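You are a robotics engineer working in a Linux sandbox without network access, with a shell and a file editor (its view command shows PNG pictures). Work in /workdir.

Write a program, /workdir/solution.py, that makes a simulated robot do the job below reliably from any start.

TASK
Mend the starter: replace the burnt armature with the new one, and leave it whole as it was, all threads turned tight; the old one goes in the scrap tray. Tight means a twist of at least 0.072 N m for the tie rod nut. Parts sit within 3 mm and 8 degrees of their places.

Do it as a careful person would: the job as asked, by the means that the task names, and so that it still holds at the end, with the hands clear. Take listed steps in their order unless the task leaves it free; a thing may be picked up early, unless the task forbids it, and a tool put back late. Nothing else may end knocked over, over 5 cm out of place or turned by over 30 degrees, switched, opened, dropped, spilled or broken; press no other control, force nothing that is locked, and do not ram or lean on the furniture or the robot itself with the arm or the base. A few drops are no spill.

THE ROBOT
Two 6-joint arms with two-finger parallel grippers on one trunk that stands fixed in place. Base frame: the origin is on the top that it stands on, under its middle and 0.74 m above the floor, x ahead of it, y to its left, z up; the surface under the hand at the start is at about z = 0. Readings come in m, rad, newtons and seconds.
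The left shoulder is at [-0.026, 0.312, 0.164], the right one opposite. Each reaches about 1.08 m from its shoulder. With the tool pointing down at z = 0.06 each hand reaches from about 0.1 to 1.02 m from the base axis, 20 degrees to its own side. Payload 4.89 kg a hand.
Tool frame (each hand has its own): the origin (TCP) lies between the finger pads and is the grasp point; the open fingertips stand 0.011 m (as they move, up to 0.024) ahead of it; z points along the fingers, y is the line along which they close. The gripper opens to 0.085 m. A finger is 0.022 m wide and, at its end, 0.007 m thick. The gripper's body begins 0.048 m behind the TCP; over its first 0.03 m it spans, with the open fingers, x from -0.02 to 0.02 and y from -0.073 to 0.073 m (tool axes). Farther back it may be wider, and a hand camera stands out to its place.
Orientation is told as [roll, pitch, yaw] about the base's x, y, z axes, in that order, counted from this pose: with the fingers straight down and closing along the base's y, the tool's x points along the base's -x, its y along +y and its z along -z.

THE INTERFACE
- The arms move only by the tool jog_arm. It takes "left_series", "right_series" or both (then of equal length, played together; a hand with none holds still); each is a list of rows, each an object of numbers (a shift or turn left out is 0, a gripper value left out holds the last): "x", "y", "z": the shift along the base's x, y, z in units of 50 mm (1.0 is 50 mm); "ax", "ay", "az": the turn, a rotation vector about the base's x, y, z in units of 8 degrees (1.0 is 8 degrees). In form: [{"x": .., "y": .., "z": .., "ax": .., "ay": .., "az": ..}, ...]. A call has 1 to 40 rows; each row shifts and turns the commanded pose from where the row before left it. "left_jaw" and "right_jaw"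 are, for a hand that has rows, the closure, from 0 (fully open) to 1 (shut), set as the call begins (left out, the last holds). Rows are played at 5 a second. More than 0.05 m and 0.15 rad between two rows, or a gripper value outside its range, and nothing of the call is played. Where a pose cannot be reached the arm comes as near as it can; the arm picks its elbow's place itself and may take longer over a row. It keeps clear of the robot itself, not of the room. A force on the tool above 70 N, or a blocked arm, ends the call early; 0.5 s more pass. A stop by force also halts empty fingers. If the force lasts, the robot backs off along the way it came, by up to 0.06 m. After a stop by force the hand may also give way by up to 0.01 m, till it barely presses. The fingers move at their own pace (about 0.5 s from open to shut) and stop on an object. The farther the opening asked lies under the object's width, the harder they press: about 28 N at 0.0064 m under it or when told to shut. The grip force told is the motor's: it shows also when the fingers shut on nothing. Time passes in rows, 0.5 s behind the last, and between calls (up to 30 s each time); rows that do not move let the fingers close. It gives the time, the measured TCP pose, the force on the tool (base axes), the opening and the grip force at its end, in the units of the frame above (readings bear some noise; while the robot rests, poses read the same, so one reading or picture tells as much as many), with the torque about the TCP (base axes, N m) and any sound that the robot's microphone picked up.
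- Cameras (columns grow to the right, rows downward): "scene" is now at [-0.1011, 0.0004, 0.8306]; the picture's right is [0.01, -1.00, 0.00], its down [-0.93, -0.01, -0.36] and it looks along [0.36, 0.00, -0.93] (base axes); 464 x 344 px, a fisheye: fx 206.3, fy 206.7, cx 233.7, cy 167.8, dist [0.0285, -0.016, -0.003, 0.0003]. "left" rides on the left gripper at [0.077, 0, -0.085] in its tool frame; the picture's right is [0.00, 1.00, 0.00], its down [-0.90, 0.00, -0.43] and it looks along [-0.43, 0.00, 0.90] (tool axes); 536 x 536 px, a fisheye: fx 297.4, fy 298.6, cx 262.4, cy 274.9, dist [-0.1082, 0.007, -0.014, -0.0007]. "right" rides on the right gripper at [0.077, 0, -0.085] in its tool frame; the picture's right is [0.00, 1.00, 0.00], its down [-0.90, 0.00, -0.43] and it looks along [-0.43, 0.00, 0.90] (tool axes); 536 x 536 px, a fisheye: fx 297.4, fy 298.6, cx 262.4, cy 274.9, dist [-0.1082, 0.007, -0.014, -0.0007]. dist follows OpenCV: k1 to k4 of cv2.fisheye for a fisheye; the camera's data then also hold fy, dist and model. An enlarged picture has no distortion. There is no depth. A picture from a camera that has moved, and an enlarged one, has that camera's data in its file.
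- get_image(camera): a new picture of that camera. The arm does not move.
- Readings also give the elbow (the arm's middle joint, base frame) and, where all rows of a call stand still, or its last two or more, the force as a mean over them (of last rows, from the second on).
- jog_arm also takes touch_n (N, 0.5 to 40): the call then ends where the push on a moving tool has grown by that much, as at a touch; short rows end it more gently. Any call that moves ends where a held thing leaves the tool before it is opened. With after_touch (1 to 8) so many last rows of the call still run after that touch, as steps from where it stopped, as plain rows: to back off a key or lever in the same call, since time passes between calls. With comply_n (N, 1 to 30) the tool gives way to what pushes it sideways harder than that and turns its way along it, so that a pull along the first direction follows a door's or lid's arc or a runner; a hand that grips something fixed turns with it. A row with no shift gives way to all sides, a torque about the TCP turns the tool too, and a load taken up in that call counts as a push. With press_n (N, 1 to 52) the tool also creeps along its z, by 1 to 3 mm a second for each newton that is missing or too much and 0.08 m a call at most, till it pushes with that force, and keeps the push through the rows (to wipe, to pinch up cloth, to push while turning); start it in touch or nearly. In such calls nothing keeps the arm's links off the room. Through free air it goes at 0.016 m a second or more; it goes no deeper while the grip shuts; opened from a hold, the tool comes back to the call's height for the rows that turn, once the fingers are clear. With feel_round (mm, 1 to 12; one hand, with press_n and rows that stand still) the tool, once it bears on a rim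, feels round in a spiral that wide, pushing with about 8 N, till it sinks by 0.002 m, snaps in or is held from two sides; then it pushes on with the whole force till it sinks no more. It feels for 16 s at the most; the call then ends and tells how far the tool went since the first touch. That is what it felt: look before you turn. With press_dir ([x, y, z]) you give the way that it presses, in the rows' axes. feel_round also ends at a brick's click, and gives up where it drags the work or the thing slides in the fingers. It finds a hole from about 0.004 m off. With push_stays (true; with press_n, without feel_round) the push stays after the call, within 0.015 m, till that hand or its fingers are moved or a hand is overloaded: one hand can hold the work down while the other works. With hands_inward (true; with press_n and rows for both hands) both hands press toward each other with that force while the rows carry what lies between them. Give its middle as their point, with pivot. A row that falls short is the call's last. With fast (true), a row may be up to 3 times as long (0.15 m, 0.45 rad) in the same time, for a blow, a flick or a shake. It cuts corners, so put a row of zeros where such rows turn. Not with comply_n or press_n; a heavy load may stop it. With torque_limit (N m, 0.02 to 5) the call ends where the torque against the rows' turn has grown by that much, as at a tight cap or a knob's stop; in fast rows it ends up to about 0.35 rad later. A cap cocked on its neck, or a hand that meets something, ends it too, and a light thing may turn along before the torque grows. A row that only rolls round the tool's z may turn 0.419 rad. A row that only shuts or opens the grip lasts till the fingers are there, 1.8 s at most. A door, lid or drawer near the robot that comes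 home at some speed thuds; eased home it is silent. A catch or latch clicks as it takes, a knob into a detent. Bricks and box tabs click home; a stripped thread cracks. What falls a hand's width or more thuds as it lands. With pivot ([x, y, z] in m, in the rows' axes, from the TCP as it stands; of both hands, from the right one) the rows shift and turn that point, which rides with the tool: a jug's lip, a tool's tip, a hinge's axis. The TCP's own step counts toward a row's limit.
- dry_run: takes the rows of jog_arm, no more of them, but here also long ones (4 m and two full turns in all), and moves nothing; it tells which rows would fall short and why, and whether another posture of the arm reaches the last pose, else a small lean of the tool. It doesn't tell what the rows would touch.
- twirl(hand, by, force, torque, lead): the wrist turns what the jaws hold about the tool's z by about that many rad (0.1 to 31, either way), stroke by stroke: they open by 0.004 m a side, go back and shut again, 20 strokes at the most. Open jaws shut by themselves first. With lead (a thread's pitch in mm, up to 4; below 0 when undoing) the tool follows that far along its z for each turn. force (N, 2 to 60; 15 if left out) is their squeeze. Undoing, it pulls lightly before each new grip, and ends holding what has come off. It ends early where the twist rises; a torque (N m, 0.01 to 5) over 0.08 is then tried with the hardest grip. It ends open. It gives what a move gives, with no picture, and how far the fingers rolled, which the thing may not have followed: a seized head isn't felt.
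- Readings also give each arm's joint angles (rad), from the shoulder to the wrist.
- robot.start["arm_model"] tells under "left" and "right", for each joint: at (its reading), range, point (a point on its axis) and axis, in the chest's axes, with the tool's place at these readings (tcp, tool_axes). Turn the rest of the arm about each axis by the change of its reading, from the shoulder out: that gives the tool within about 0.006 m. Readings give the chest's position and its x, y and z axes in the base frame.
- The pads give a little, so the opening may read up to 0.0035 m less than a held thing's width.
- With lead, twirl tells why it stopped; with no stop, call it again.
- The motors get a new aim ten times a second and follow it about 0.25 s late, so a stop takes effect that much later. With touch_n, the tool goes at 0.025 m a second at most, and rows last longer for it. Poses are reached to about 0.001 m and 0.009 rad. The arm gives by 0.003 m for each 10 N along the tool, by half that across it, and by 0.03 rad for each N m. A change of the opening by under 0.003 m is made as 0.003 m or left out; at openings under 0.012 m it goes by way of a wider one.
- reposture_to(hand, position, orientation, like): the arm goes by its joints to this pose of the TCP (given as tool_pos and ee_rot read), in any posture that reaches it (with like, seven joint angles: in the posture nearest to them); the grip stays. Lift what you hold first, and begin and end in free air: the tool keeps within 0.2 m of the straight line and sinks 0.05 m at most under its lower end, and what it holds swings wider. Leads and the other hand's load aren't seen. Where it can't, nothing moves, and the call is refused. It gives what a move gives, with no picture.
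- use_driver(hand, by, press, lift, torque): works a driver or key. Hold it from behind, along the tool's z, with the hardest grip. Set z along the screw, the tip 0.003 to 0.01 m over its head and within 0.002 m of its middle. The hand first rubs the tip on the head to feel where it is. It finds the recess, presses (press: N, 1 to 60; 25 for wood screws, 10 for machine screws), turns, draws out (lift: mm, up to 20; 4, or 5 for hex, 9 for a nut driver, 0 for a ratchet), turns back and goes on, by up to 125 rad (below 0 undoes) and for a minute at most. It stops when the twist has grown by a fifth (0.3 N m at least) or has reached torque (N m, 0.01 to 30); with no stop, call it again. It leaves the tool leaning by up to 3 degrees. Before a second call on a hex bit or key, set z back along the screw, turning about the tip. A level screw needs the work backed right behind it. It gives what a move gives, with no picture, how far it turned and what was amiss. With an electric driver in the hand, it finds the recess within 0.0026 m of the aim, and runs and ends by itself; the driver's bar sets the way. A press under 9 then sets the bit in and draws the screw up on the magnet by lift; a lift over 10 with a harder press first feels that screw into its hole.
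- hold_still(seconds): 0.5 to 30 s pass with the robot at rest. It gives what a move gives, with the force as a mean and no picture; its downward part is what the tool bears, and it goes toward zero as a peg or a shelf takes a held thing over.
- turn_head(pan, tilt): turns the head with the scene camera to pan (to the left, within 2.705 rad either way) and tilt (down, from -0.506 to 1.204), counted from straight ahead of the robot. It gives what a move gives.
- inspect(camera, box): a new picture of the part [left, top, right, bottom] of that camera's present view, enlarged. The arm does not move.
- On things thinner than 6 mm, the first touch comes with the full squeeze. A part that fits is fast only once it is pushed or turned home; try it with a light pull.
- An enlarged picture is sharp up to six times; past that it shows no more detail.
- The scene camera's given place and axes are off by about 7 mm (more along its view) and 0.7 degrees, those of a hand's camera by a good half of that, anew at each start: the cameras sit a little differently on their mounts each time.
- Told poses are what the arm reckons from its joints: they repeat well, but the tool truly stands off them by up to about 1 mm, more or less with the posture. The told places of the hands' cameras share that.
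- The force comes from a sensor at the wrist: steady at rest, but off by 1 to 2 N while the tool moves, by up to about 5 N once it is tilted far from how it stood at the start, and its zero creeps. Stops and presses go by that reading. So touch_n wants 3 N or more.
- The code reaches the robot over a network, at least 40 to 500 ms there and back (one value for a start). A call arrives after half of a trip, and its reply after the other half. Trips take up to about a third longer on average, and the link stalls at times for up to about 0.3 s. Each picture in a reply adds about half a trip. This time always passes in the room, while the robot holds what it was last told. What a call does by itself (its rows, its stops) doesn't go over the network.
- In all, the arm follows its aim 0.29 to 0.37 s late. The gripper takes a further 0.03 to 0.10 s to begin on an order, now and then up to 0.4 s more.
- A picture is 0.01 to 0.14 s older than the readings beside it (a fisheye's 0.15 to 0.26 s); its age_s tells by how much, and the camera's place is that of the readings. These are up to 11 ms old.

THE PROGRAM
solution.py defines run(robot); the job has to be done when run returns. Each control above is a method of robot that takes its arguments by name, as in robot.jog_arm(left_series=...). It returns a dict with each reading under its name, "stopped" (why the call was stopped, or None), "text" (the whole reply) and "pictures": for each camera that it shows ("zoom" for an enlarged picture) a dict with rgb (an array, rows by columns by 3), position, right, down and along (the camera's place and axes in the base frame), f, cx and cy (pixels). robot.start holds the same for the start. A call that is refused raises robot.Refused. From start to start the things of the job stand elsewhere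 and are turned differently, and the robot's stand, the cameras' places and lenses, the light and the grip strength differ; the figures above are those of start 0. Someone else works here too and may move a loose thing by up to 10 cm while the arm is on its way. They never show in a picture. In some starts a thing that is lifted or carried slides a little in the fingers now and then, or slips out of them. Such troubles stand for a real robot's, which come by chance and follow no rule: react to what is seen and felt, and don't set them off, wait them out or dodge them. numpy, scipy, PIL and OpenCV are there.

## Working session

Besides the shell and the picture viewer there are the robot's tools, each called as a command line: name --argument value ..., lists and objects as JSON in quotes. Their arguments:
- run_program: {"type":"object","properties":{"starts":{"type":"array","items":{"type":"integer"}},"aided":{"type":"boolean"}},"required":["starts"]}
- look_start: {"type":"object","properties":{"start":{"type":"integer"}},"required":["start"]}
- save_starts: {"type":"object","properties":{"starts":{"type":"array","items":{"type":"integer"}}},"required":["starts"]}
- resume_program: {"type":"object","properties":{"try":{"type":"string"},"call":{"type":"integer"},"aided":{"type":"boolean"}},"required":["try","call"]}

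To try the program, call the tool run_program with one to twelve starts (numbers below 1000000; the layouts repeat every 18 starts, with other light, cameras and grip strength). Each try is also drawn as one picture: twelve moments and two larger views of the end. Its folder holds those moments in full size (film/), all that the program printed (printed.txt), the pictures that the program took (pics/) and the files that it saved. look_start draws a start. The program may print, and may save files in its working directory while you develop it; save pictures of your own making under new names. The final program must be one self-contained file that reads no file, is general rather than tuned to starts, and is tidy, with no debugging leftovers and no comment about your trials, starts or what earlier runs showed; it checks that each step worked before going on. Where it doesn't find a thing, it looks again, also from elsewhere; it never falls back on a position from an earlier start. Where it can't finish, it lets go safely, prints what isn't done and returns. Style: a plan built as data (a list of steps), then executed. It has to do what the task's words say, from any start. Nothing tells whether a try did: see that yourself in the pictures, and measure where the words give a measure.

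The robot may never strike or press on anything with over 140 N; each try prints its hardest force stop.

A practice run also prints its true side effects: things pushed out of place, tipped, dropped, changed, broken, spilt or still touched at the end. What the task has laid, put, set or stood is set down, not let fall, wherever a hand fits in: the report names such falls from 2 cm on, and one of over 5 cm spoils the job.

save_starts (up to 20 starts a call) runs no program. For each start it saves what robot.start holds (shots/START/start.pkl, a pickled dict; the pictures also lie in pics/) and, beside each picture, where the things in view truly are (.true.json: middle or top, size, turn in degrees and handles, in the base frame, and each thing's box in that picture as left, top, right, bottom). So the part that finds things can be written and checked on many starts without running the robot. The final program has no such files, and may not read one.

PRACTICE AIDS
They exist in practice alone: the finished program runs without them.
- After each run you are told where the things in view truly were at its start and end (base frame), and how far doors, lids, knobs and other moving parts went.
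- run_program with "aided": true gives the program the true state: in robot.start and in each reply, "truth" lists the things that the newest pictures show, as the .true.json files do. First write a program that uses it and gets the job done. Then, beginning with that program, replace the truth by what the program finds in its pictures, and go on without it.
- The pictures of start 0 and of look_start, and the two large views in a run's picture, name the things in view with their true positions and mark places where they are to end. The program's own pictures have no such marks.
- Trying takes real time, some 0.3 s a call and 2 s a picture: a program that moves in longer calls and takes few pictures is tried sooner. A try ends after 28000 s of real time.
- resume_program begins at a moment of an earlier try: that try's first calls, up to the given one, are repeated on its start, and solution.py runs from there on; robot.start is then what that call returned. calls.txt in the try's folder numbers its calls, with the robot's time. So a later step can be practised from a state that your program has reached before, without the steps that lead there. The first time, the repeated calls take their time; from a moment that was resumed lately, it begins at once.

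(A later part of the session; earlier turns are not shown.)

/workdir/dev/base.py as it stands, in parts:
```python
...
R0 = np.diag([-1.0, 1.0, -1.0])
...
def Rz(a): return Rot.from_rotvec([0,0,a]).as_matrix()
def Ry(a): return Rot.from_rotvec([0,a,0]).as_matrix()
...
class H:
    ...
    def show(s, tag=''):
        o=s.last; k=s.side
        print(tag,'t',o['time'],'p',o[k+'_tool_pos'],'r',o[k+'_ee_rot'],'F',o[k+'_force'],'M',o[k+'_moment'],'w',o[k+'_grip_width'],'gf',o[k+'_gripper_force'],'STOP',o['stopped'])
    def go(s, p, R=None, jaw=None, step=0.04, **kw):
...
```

run_program --starts '[0]' --aided true

```text
start 0: the program ran to its end; ended at 11 s after 12 calls; force stops 0; side effects: none; picture: runs/002_start0/film.png
truly, at the start (base frame, m): new armature middle [0.255, -0.289, 0.054], turned 7.0 degrees; brush plate middle [0.355, -0.235, 0.099], turned -90.0 degrees; end cover middle [0.355, -0.235, 0.118], turned -90.0 degrees; tie rod nut middle [0.355, -0.196, 0.134], turned -90.0 degrees; tie rod nut middle [0.355, -0.274, 0.134], turned -90.0 degrees; scrap top [0.384, -0.428, 0.004], turned -91.0 degrees; scrap tray middle [0.384, -0.428, 0.02], turned -91.0 degrees; starter case middle [0.355, -0.235, 0.071], turned -90.0 degrees; armature stand middle [0.44, -0.04, 0.015], turned -90.0 degrees; thrust collar middle [0.46, 0.115, 0.022], turned -90.0 degrees; black gear middle [0.377, 0.135, 0.019], turned -90.0 degrees; shaft nut middle [0.28, 0.145, 0.018], turned -90.0 degrees; thrust collar middle [0.46, 0.177, 0.022], turned -90.0 degrees; small splined gear middle [0.37, 0.23, 0.019], turned -90.0 degrees; starter motor leaflet middle [0.646, -0.264, 0.133], turned -94.0 degrees; bronze bush middle [0.455,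 0.238, 0.02], turned -90.0 degrees
truly, at the end (base frame, m): new armature middle [0.255, -0.289, 0.054], turned 7.0 degrees; brush plate middle [0.355, -0.235, 0.099], turned -90.0 degrees; end cover middle [0.355, -0.235, 0.118], turned -90.0 degrees; tie rod nut middle [0.355, -0.196, 0.134], turned -90.0 degrees; tie rod nut middle [0.355, -0.274, 0.134], turned -90.0 degrees; scrap top [0.384, -0.428, 0.004], turned -91.0 degrees; starter case middle [0.355, -0.235, 0.071], turned -90.0 degrees; scrap tray middle [0.384, -0.428, 0.02], turned -91.0 degrees; armature stand middle [0.44, -0.04, 0.015], turned -90.0 degrees; starter motor leaflet middle [0.646, -0.264, 0.133], turned -94.0 degrees; gearbox mainshaft middle [0.365, 0.35, 0.104], turned -90.0 degrees; small splined gear middle [0.37, 0.23, 0.019], turned -90.0 degrees; seal sleeve middle [0.28, 0.225, 0.017], turned -90.0 degrees; bronze bush middle [0.455, 0.238, 0.02], turned -90.0 degrees; black gear middle [0.377, 0.135, 0.019], turned -90.0 degrees; thrust collar middle [0.46, 0.177, 0.022], turned -90.0 degrees
1]
right_elbow: [-0.2001, -0.2928, 0.475]
left joints allow a turn about the tool's z of: [3.142, -2.793]
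chest position: [-0.0, -0.0, 0.1639]
chest axes: [[1.0, 0.0001, 0.0], [-0.0001, 1.0, 0.0], [0.0, 0.0, 1.0]]
head pan, tilt: [0.007, 1.201]
dict_keys(['stopped', 'text', 'time', 'left_tool_pos', 'left_ee_rot', 'left_force', 'left_moment', 'left_grip_width', 'left_gripper_force', 'left_joint angles', 'left_elbow', 'right_tool_pos', 'right_ee_rot', 'right_force', 'right_moment', 'right_grip_width', 'right_gripper_force', 'right_joint angles', 'right_elbow', "left joints allow a turn about the tool's z of", 'chest position', 'chest axes', 'head pan, tilt', 'truth', 'pictures']) dict_keys([])
 t 6.1 p [0.3996, -0.2599, 0.3004] r [0.007, -0.703, -0.003] F [1.2, -0.9, 0.2] M [0.11, 0.16, 0.09] w 0.0853 gf 0.1 STOP None
taken dict_keys(['stopped', 'text', 'taken', 'truth', 'pictures'])
1.01 times; it has an f, cx and cy of its own {'position': array([ 0.2858, -0.2598,  0.3142]), 'right': array([-0.0025,  1.    ,  0.0044]), 'down': array([ 0.4064, -0.0029,  0.9137]), 'along': array([ 0.9137,  0.0041, -0.4064]), 'f': 301.7, 'cx': 247.8, 'cy': 280.8, 'age_s': 0.223} (536, 536, 3)
2.44 times; it has an f, cx and cy of its own {'position': array([ 0.2859, -0.2598,  0.3142]), 'right': array([-0.0025,  1.    ,  0.0044]), 'down': array([ 0.4065, -0.0029,  0.9136]), 'along': array([ 0.9136,  0.0041, -0.4065]), 'f': 726.2, 'cx': 515.8, 'cy': 400.8, 'age_s': 0.204} (536, 536, 3)
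2.39 times; it has an f, cx and cy of its own {'position': array([ 0.2859, -0.2598,  0.3142]), 'right': array([-0.0025,  1.    ,  0.0044]), 'down': array([ 0.4066, -0.0029,  0.9136]), 'along': array([ 0.9136,  0.0041, -0.4066]), 'f': 711.8, 'cx': 6.3, 'cy': 400.3, 'age_s': 0.218} (536, 536, 3)
2.27 times; it has an f, cx and cy of its own {'position': array([ 0.2859, -0.2598,  0.3142]), 'right': array([-0.0025,  1.    ,  0.0044]), 'down': array([ 0.4066, -0.0029,  0.9136]), 'along': array([ 0.9136,  0.0041, -0.4066]), 'f': 674.9, 'cx': 516.2, 'cy': 41.8, 'age_s': 0.199} (536, 536, 3)
2.22 times; it has an f, cx and cy of its own {'position': array([ 0.2859, -0.2598,  0.3142]), 'right': array([-0.0025,  1.    ,  0.0044]), 'down': array([ 0.4066, -0.0029,  0.9136]), 'along': array([ 0.9136,  0.0041, -0.4066]), 'f': 660.4, 'cx': 5.8, 'cy': 42.8, 'age_s': 0.214} (536, 536, 3)
 t 10.5 p [0.3554, -0.2349, 0.2208] r [-0.004, -0.004, 0.0] F [0.8, -0.5, 0.5] M [0.09, 0.12, 0.02] w 0.0853 gf 0.0 STOP None
```

```bash
cd /workdir && ls -R runs/002_start0; cat runs/002_start0/calls.txt | cut -c1-300; head -30 runs/002_start0/printed.txt
```

```text
runs/002_start0:
calls.txt
film
film.png
pics
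printed.txt
solution.py

runs/002_start0/film:
00_0s.png
01_0s.png
02_6s.png
03_6s.png
04_6s.png
05_6s.png
06_11s.png
07_11s.png
08_11s.png
09_11s.png
10_11s.png
11_11s.png

runs/002_start0/pics:
000_left.json
000_left.png
000_right.json
000_right.png
000_scene.json
000_scene.png
005_right.json
005_right.png
006_zoom.json
006_zoom.png
007_zoom.json
007_zoom.png
008_zoom.json
008_zoom.png
009_zoom.json
009_zoom.png
010_zoom.json
010_zoom.png
012_right.json
012_right.png
013_zoom.json
013_zoom.png
1 2.2 s jog_arm
2 4.0 s jog_arm
3 6.1 s jog_arm
4 6.3 s get_image
5 6.7 s inspect
6 7.1 s inspect
7 7.5 s inspect
8 7.8 s inspect
9 8.2 s inspect
10 10.5 s jog_arm
11 10.7 s get_image
12 11.1 s inspect
time: 2.2
left_tool_pos: [0.3495, 0.2498, 0.3999]
left_ee_rot: [-0.003, -0.004, 0.0]
left_force: [0.3, -0.1, -0.3]
left_moment: [0.0, 0.02, 0.01]
left_grip_width: 0.0853
left_gripper_force: 0.0
left_joint angles: [0.119, -0.424, 0.0, 1.763, 1.342, 1.567, 0.119]
left_elbow: [-0.1142, 0.434, 0.5509]
right_tool_pos: [0.2881, -0.3773, 0.3323]
right_ee_rot: [0.0, 0.002, 0.002]
right_force: [0.0, -0.1, 0.3]
right_moment: [0.01, 0.0, 0.01]
right_grip_width: 0.0853
right_gripper_force: 0.0
right_joint angles: [-0.429, -0.749, 0.0, 2.065, 1.314, 1.571, -0.431]
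right_elbow: [-0.2001, -0.2928, 0.475]
left joints allow a turn about the tool's z of: [3.142, -2.793]
chest position: [-0.0, -0.0, 0.1639]
chest axes: [[1.0, 0.0001, 0.0], [-0.0001, 1.0, 0.0], [0.0, 0.0, 1.0]]
head pan, tilt: [0.007, 1.201]
dict_keys(['stopped', 'text', 'time', 'left_tool_pos', 'left_ee_rot', 'left_force', 'left_moment', 'left_grip_width', 'left_gripper_force', 'left_joint angles', 'left_elbow', 'right_tool_pos', 'right_ee_rot', 'right_force', 'right_moment', 'right_grip_width', 'right_gripper_force', 'right_joint angles', 'right_elbow', "left joints allow a turn about the tool's z of", 'chest position', 'chest axes', 'head pan, tilt', 'truth', 'pictures']) dict_keys([])
 t 6.1 p [0.3996, -0.2599, 0.3004] r [0.007, -0.703, -0.003] F [1.2, -0.9, 0.2] M [0.11, 0.16, 0.09] w 0.0853 gf 0.1 STOP None
taken dict_keys(['stopped', 'text', 'taken', 'truth', 'pictures'])
1.01 times; it has an f, cx and cy of its own {'position': array([ 0.2858, -0.2598,  0.3142]), 'right': array([-0.0025,  1.    ,  0.0044]), 'down': array([ 0.4064, -0.0029,  0.9137]), 'along': array([ 0.9137,  0.0041, -0.4064]), 'f': 301.7, 'cx': 247.8, 'cy': 280.8, 'age_s': 0.223} (536, 536, 3)
2.44 times; it has an f, cx and cy of its own {'position': array([ 0.2859, -0.2598,  0.3142]), 'right': array([-0.0025,  1.    ,  0.0044]), 'down': array([ 0.4065, -0.0029,  0.9136]), 'along': array([ 0.9136,  0.0041, -0.4065]), 'f': 726.2, 'cx': 515.8, 'cy': 400.8, 'age_s': 0.204} (536, 536, 3)
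2.39 times; it has an f, cx and cy of its own {'position': array([ 0.2859, -0.2598,  0.3142]), 'right': array([-0.0025,  1.    ,  0.0044]), 'down': array([ 0.4066, -0.0029,  0.9136]), 'along': array([ 0.9136,  0.0041, -0.4066]), 'f': 711.8, 'cx': 6.3, 'cy': 400.3, 'age_s': 0.218} (536, 536, 3)
2.27 times; it has an f, cx and cy of its own {'position': array([ 0.2859, -0.2598,  0.3142]), 'right': array([-0.0025,  1.    ,  0.0044]), 'down': array([ 0.4066, -0.0029,  0.9136]), 'along': array([ 0.9136,  0.0041, -0.4066]), 'f': 674.9, 'cx': 516.2, 'cy': 41.8, 'age_s': 0.199} (536, 536, 3)
2.22 times; it has an f, cx and cy of its own {'position': array([ 0.2859, -0.2598,  0.3142]), 'right': array([-0.0025,  1.    ,  0.0044]), 'down': array([ 0.4066, -0.0029,  0.9136]), 'along': array([ 0.9136,  0.0041, -0.4066]), 'f': 660.4, 'cx': 5.8, 'cy': 42.8, 'age_s': 0.214} (536, 536, 3)
 t 10.5 p [0.3554, -0.2349, 0.2208] r [-0.004, -0.004, 0.0] F [0.8, -0.5, 0.5] M [0.09, 0.12, 0.02] w 0.0853 gf 0.0 STOP None
```

```bash
cd /workdir && cat > dev/mont.py <<'EOF'
import sys
from PIL import Image
# mont.py out cols [rot] files
out=sys.argv[1]; cols=int(sys.argv[2]); fs=sys.argv[3:]
rot=False
if fs[0]=='rot': rot=True; fs=fs[1:]
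sz=None
if fs[0].isdigit(): sz=int(fs[0]); fs=fs[1:]
ims=[Image.open(f).convert('RGB') for f in fs]
if sz: ims=[i.resize((sz,int(i.size[1]*sz/i.size[0])),Image.LANCZOS) for i in ims]
if rot: ims=[i.rotate(180) for i in ims]
w=max(i.size[0] for i in ims); h=max(i.size[1] for i in ims)
W=Image.new('RGB',(w*cols,h*((len(ims)+cols-1)//cols)))
for k,i in enumerate(ims): W.paste(i,(w*(k%cols),h*(k//cols)))
W.save(out)
EOF
P=runs/002_start0/pics; python3 dev/mont.py /tmp/m.png 3 rot $P/010_zoom.png $P/009_zoom.png $P/006_zoom.png $P/008_zoom.png $P/007_zoom.png $P/013_zoom.png
```

```text
(no output)
```

View /tmp/m.png

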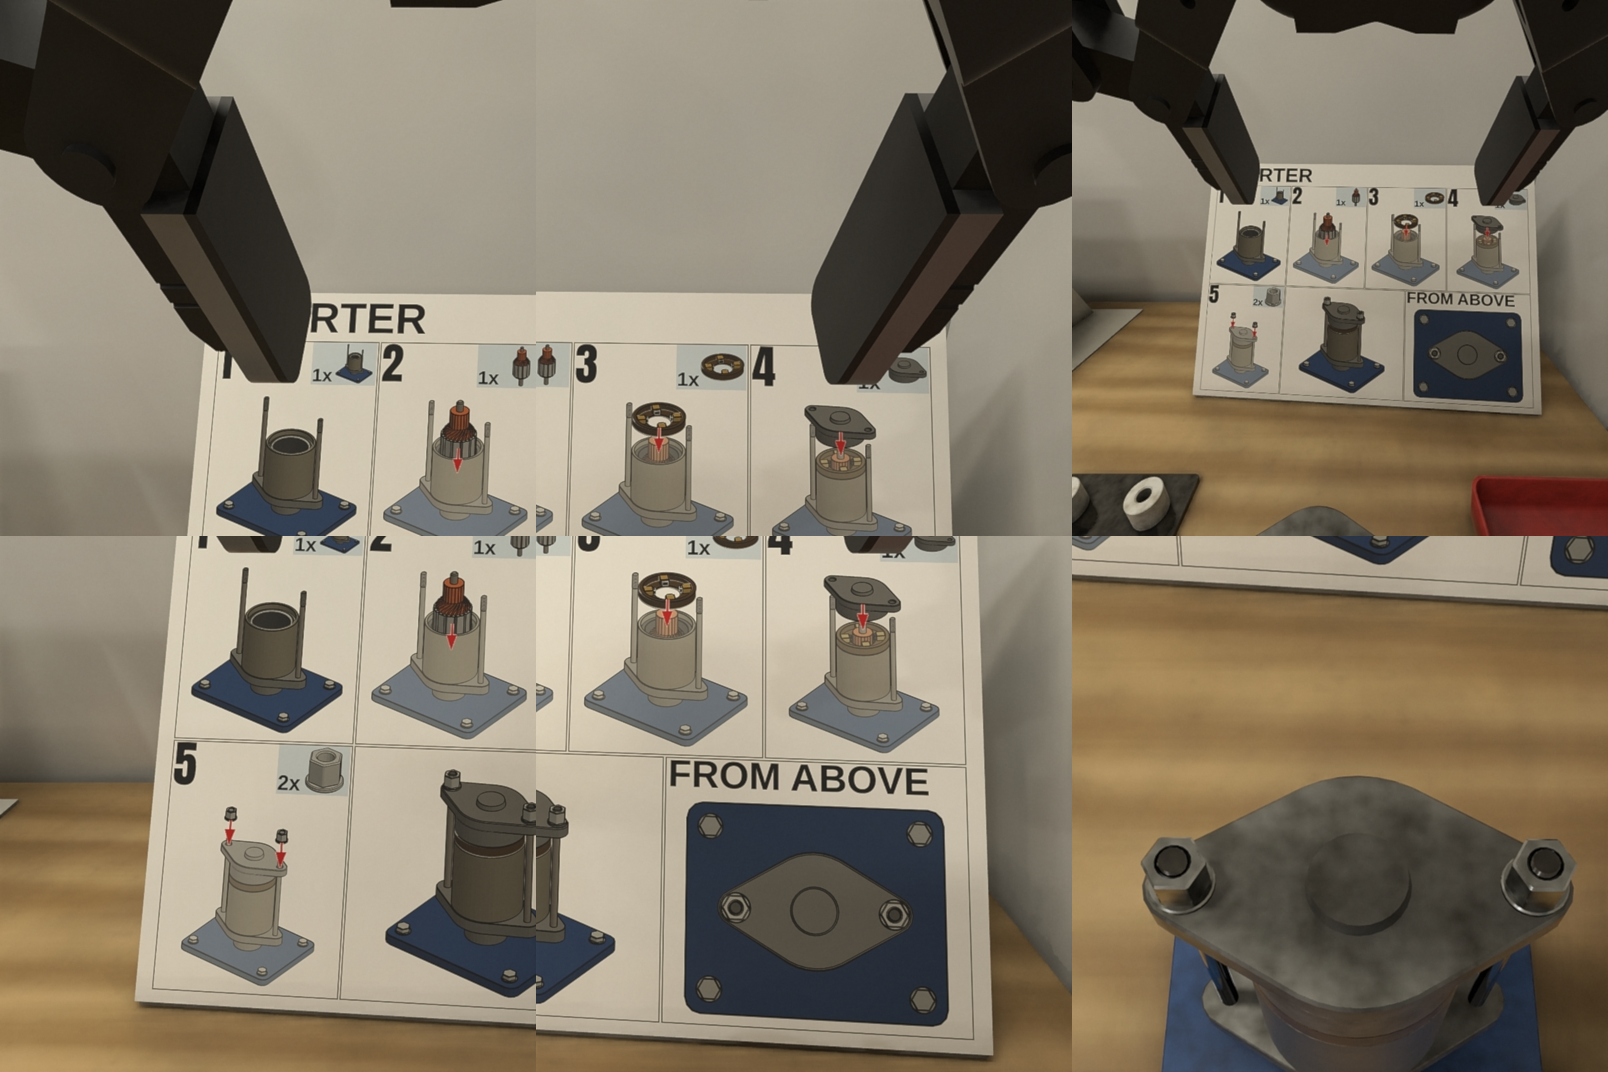

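```bash
cd /workdir && cat >> dev/base.py <<'EOF'
def project(cam, P):
    P=np.atleast_2d(np.asarray(P,float))-np.asarray(cam['position'])
    x,y,z=P@np.asarray(cam['right']),P@np.asarray(cam['down']),P@np.asarray(cam['along'])
    if cam.get('model')=='fisheye':
        r=np.hypot(x,y)+1e-12; t=np.arctan2(r,z); k=cam['dist']
        d=t*(1+k[0]*t**2+k[1]*t**4+k[2]*t**6+k[3]*t**8)
        return np.c_[cam['cx']+cam['f']*d*x/r, cam['cy']+cam['fy']*d*y/r]
    return np.c_[cam['cx']+cam['f']*x/z, cam['cy']+cam.get('fy',cam['f'])*y/z]
def camof(h):
    R=h.R; c=dict(h.r.start['pictures'][h.side]) if 'pictures' in h.r.start and h.side in h.r.start['pictures'] else dict(f=297.4,fy=298.6,cx=262.4,cy=274.9,dist=[-0.1082,0.007,-0.014,-0.0007],model='fisheye')
    c.update(position=h.p+R@[0.077,0,-0.085],right=R@[0,1,0],down=R@[-0.902,0,-0.431],along=R@[-0.431,0,0.902]); return c
def zoom(h,P,rad):
    c=camof(h); uv=project(c,P)[0]; d=np.linalg.norm(np.asarray(P)-c['position']); s=max(30,c['f']*rad/d)
    b=[int(max(0,uv[0]-s)),int(max(0,uv[1]-s)),int(min(535,uv[0]+s)),int(min(535,uv[1]+s))]
    return h.r.inspect(camera=h.side,box=b)
def truth(o,name): return [t for t in o['truth'] if t['name']==name] if isinstance(o['truth'],list) else [t for t in o['truth']['things'] if t['name']==name]
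EOF
cat dev/base.py > solution.py; cat >> solution.py <<'EOF'
def run(robot):
    r=H(robot,'right'); l=H(robot,'left')
    print(robot.start['truth'][:2])
    C=np.array([0.355,-0.235,0])
    # side views with the left camera
    R=Rz(-np.pi/2)@Ry(-0.9)@R0
    l.go([0.355,-0.05,0.25],R); l.go([0.355,-0.12,0.17],R); l.show()
    zoom(l,C+[0,0,0.075],0.085); zoom(l,C+[0,0,0.11],0.04); zoom(l,[0.255,-0.289,0.054],0.06)
    l.go([0.255,-0.12,0.17],R); l.go([0.255,-0.20,0.13],R); l.show()
    zoom(l,[0.255,-0.289,0.054],0.062); zoom(l,C+[0,0,0.075],0.085)
    l.go([0.255,-0.1,0.25],R);l.go([0.43,-0.04,0.13],R0); zoom(l,[0.44,-0.04,0.02],0.07)
    l.go([0.35,0.0,0.3],R0);l.go([0.35,0.25,0.35],R0)
    r.last=l.last
    R=Ry(-0.6)@R0
    r.go([0.30,-0.235,0.25],R); r.go([0.30,-0.235,0.17],R); r.show()
    zoom(r,C+[0,0,0.075],0.085); zoom(r,C+[0,0,0.115],0.055)
    r.go([0.30,-0.235,0.25],R)
    r.go([0.355,-0.196,0.18],R0,jaw=0.65); r.go([0.355,-0.196,0.18],R0); r.show()
    zoom(r,[0.355,-0.196,0.15],0.04)
    r.go([0.355,-0.196,0.153],R0,touch_n=4); r.show()
    zoom(r,[0.355,-0.196,0.14],0.03)
EOF
```

```text
(no output)
```

run_program --starts '[0]' --aided true

```text
start 0: the program ran to its end; ended at 31 s after 24 calls; force stops 0; side effects: none; picture: runs/003_start0/film.png
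truly, at the start (base frame, m): new armature middle [0.255, -0.289, 0.054], turned 7.0 degrees; brush plate middle [0.355, -0.235, 0.099], turned -90.0 degrees; end cover middle [0.355, -0.235, 0.118], turned -90.0 degrees; tie rod nut middle [0.355, -0.196, 0.134], turned -90.0 degrees; tie rod nut middle [0.355, -0.274, 0.134], turned -90.0 degrees; scrap top [0.384, -0.428, 0.004], turned -91.0 degrees; scrap tray middle [0.384, -0.428, 0.02], turned -91.0 degrees; starter case middle [0.355, -0.235, 0.071], turned -90.0 degrees; armature stand middle [0.44, -0.04, 0.015], turned -90.0 degrees; thrust collar middle [0.46, 0.115, 0.022], turned -90.0 degrees; black gear middle [0.377, 0.135, 0.019], turned -90.0 degrees; shaft nut middle [0.28, 0.145, 0.018], turned -90.0 degrees; thrust collar middle [0.46, 0.177, 0.022], turned -90.0 degrees; small splined gear middle [0.37, 0.23, 0.019], turned -90.0 degrees; starter motor leaflet middle [0.646, -0.264, 0.133], turned -94.0 degrees; bronze bush middle [0.455, 0.238, 0.02], turned -90.0 degrees
truly, at the end (base frame, m): new armature middle [0.255, -0.289, 0.054], turned 7.0 degrees; brush plate middle [0.355, -0.235, 0.099], turned -90.0 degrees; end cover middle [0.355, -0.235, 0.118], turned -90.0 degrees; tie rod nut middle [0.355, -0.196, 0.134], turned -90.0 degrees; tie rod nut middle [0.355, -0.274, 0.134], turned -90.0 degrees; scrap top [0.384, -0.428, 0.004], turned -91.0 degrees; starter case middle [0.355, -0.235, 0.071], turned -90.0 degrees; armature stand middle [0.44, -0.04, 0.015], turned -90.0 degrees; scrap tray middle [0.384, -0.428, 0.02], turned -91.0 degrees; starter motor leaflet middle [0.646, -0.264, 0.133], turned -94.0 degrees; gearbox mainshaft middle [0.365, 0.35, 0.104], turned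 -90.0 degrees; small splined gear middle [0.37, 0.23, 0.019], turned -90.0 degrees; seal sleeve middle [0.28, 0.225, 0.017], turned -90.0 degrees; bronze bush middle [0.455, 0.238, 0.02], turned -90.0 degrees; black gear middle [0.377, 0.135, 0.019], turned -90.0 degrees; thrust collar middle [0.46, 0.177, 0.022], turned -90.0 degrees
[{'name': 'new armature', 'centre': [0.255, -0.289, 0.054], 'size': [0.04, 0.04, 0.108], 'yaw': 7.0, 'tilt': 0, 'foot_top_z': [0.0, 0.108]}, {'name': 'brush plate', 'centre': [0.355, -0.235, 0.099], 'size': [0.057, 0.056, 0.012], 'yaw': -90.0, 'tilt': 0, 'foot_top_z': [0.093, 0.105]}]
 t 5.0 p [0.3546, -0.1199, 0.1698] r [-0.004, -0.895, -1.569] F [0.7, 1.8, -1.4] M [-0.34, -0.03, -0.03] w 0.0853 gf 0.0 STOP None
 t 9.1 p [0.2549, -0.2005, 0.1302] r [-0.003, -0.906, -1.569] F [1.4, 2.2, -1.4] M [-0.4, 0.03, -0.11] w 0.0853 gf 0.0 STOP None
 t 23.1 p [0.3052, -0.2516, 0.2502] r [-0.007, -0.555, -0.024] F [0.8, -0.6, -0.1] M [0.09, 0.1, 0.06] w 0.0853 gf 0.0 STOP stopped in row 2 (right hand): the arm was blocked (forearm on something outside); the commanded pose is now the measured one
 t 28.1 p [0.355, -0.1964, 0.1797] r [0.0, -0.002, 0.0] F [0.0, 0.1, 0.7] M [0.0, 0.0, 0.02] w 0.03 gf 0.1 STOP None
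 t 30.5 p [0.3547, -0.1956, 0.1533] r [0.0, -0.002, 0.002] F [-0.3, 0.2, -0.1] M [-0.04, -0.03, 0.03] w 0.03 gf 0.1 STOP None
```

```bash
cd /workdir && P=runs/003_start0/pics; ls $P/*zoom.png; python3 dev/mont.py /tmp/m.png 3 rot $P/*zoom.png
```

```text
runs/003_start0/pics/003_zoom.png
runs/003_start0/pics/005_zoom.png
runs/003_start0/pics/006_zoom.png
runs/003_start0/pics/009_zoom.png
runs/003_start0/pics/010_zoom.png
runs/003_start0/pics/014_zoom.png
runs/003_start0/pics/021_zoom.png
runs/003_start0/pics/022_zoom.png
runs/003_start0/pics/027_zoom.png
runs/003_start0/pics/029_zoom.png
```

View /tmp/m.png

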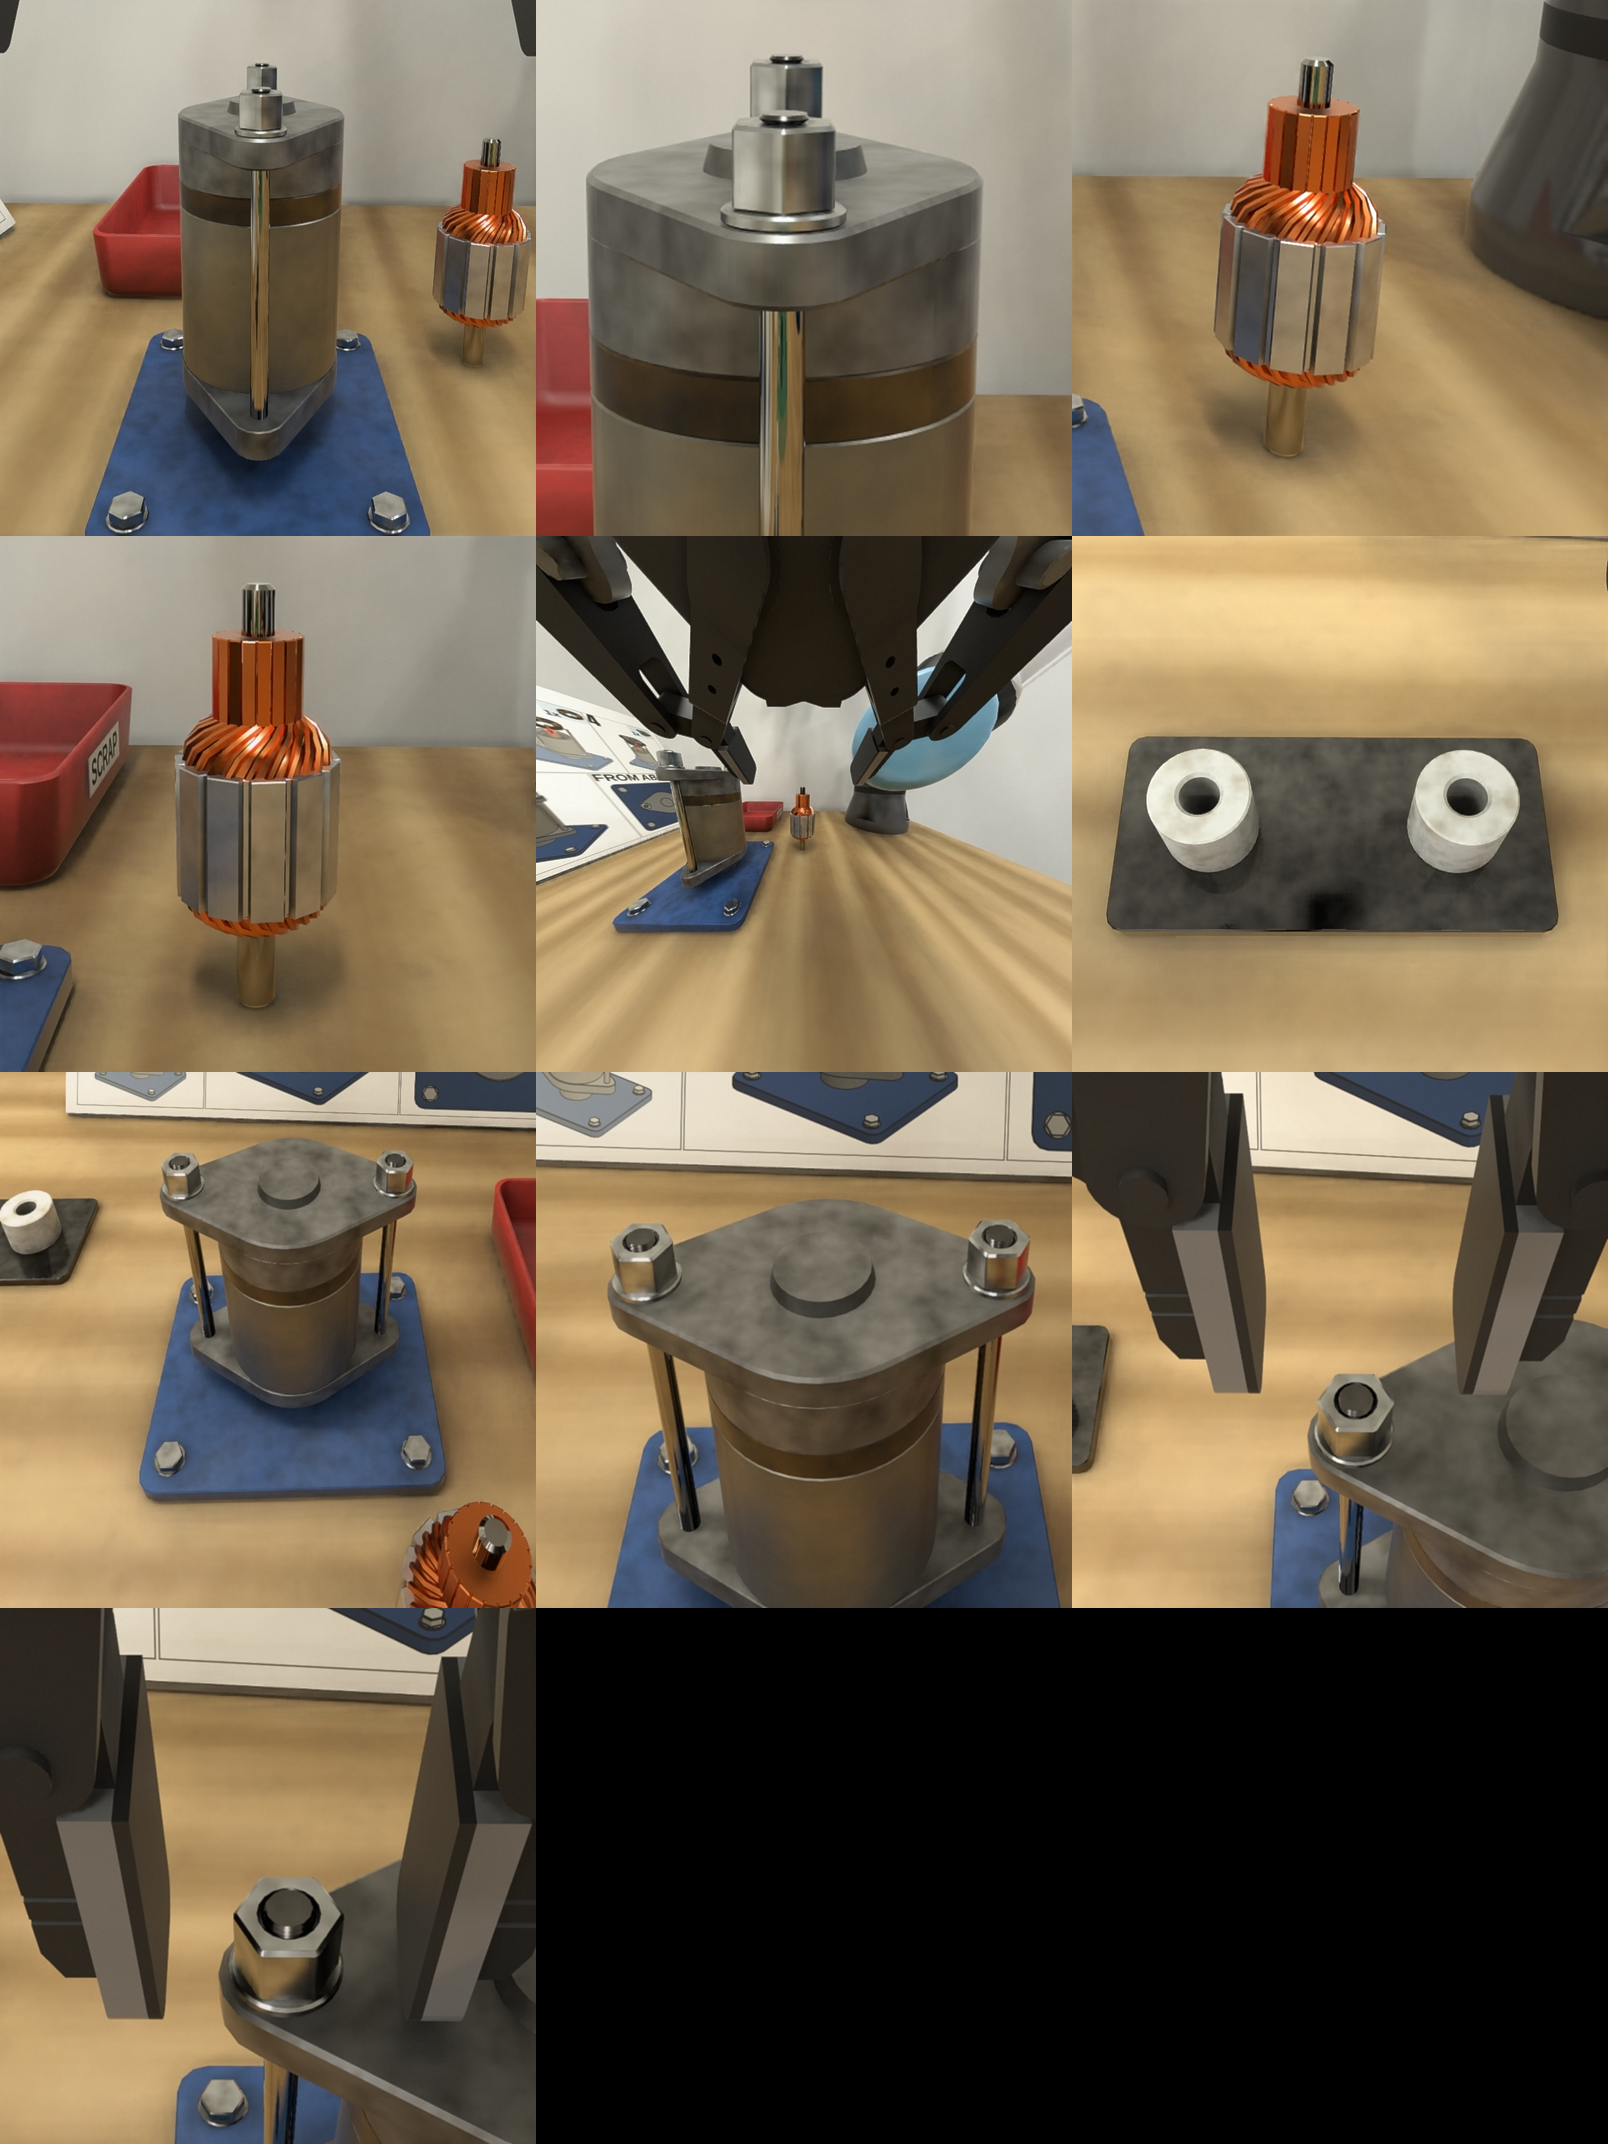

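View /workdir/runs/003_start0/film.png

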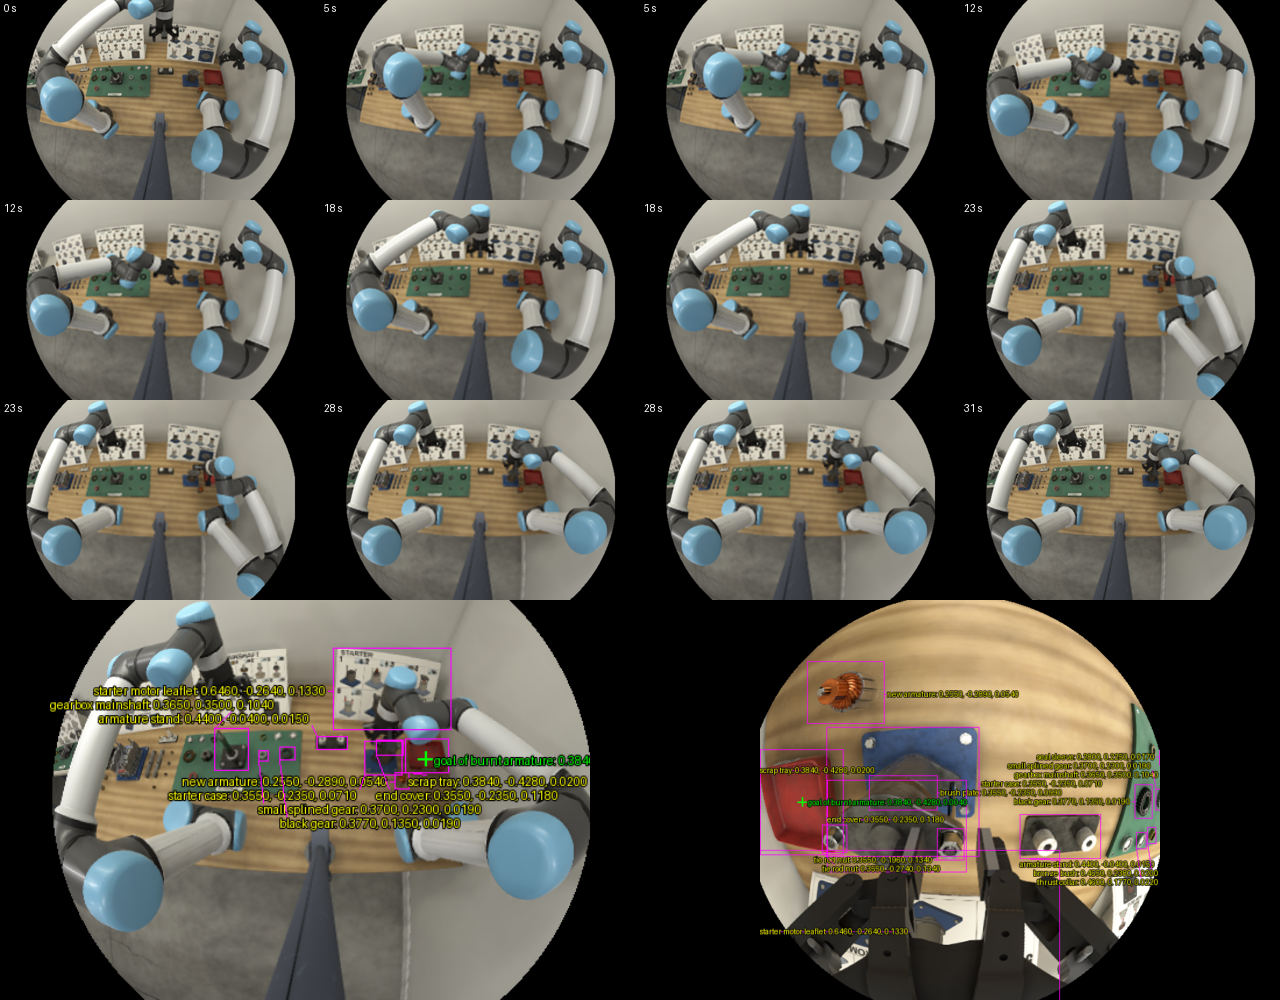

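```bash
cd /workdir && cat > dev/top.py <<'EOF'
import sys; sys.path.insert(0,'/workdir/dev')
from base import *
def ortho(cam,x0,x1,y0,y1,z=0,res=0.002):
    xs=np.arange(x1,x0,-res); ys=np.arange(y1,y0,-res)
    X,Y=np.meshgrid(xs,ys,indexing='ij')
    uv=project(cam,np.c_[X.ravel(),Y.ravel(),np.full(X.size,z)]).astype(np.float32).reshape(*X.shape,2)
    return cv2.remap(cam['rgb'],uv[...,0],uv[...,1],cv2.INTER_LINEAR)
if __name__=='__main__':
    ims=[]
    for s in [0,4,12,16]:
        d=pickle.load(open(f'/workdir/shots/{s}/start.pkl','rb'))
        im=ortho(d['pictures']['right'],-0.1,0.8,-0.9,0.0).copy()
        for k in range(10):
            cv2.line(im,(k*50,0),(k*50,449),(0,255,0),1); cv2.putText(im,f'{-k*0.1:.1f}',(k*50+2,12),0,0.4,(255,255,0)); cv2.line(im,(0,k*50),(8,k*50),(0,255,0),1);cv2.putText(im,f'{0.8-k*0.1:.1f}',(10,k*50+4),0,0.4,(255,255,0))
        ims.append(im)
    cv2.imwrite('/tmp/m.png',np.hstack(ims)[...,::-1])
EOF
python3 dev/top.py
```

```text
(no output)
```

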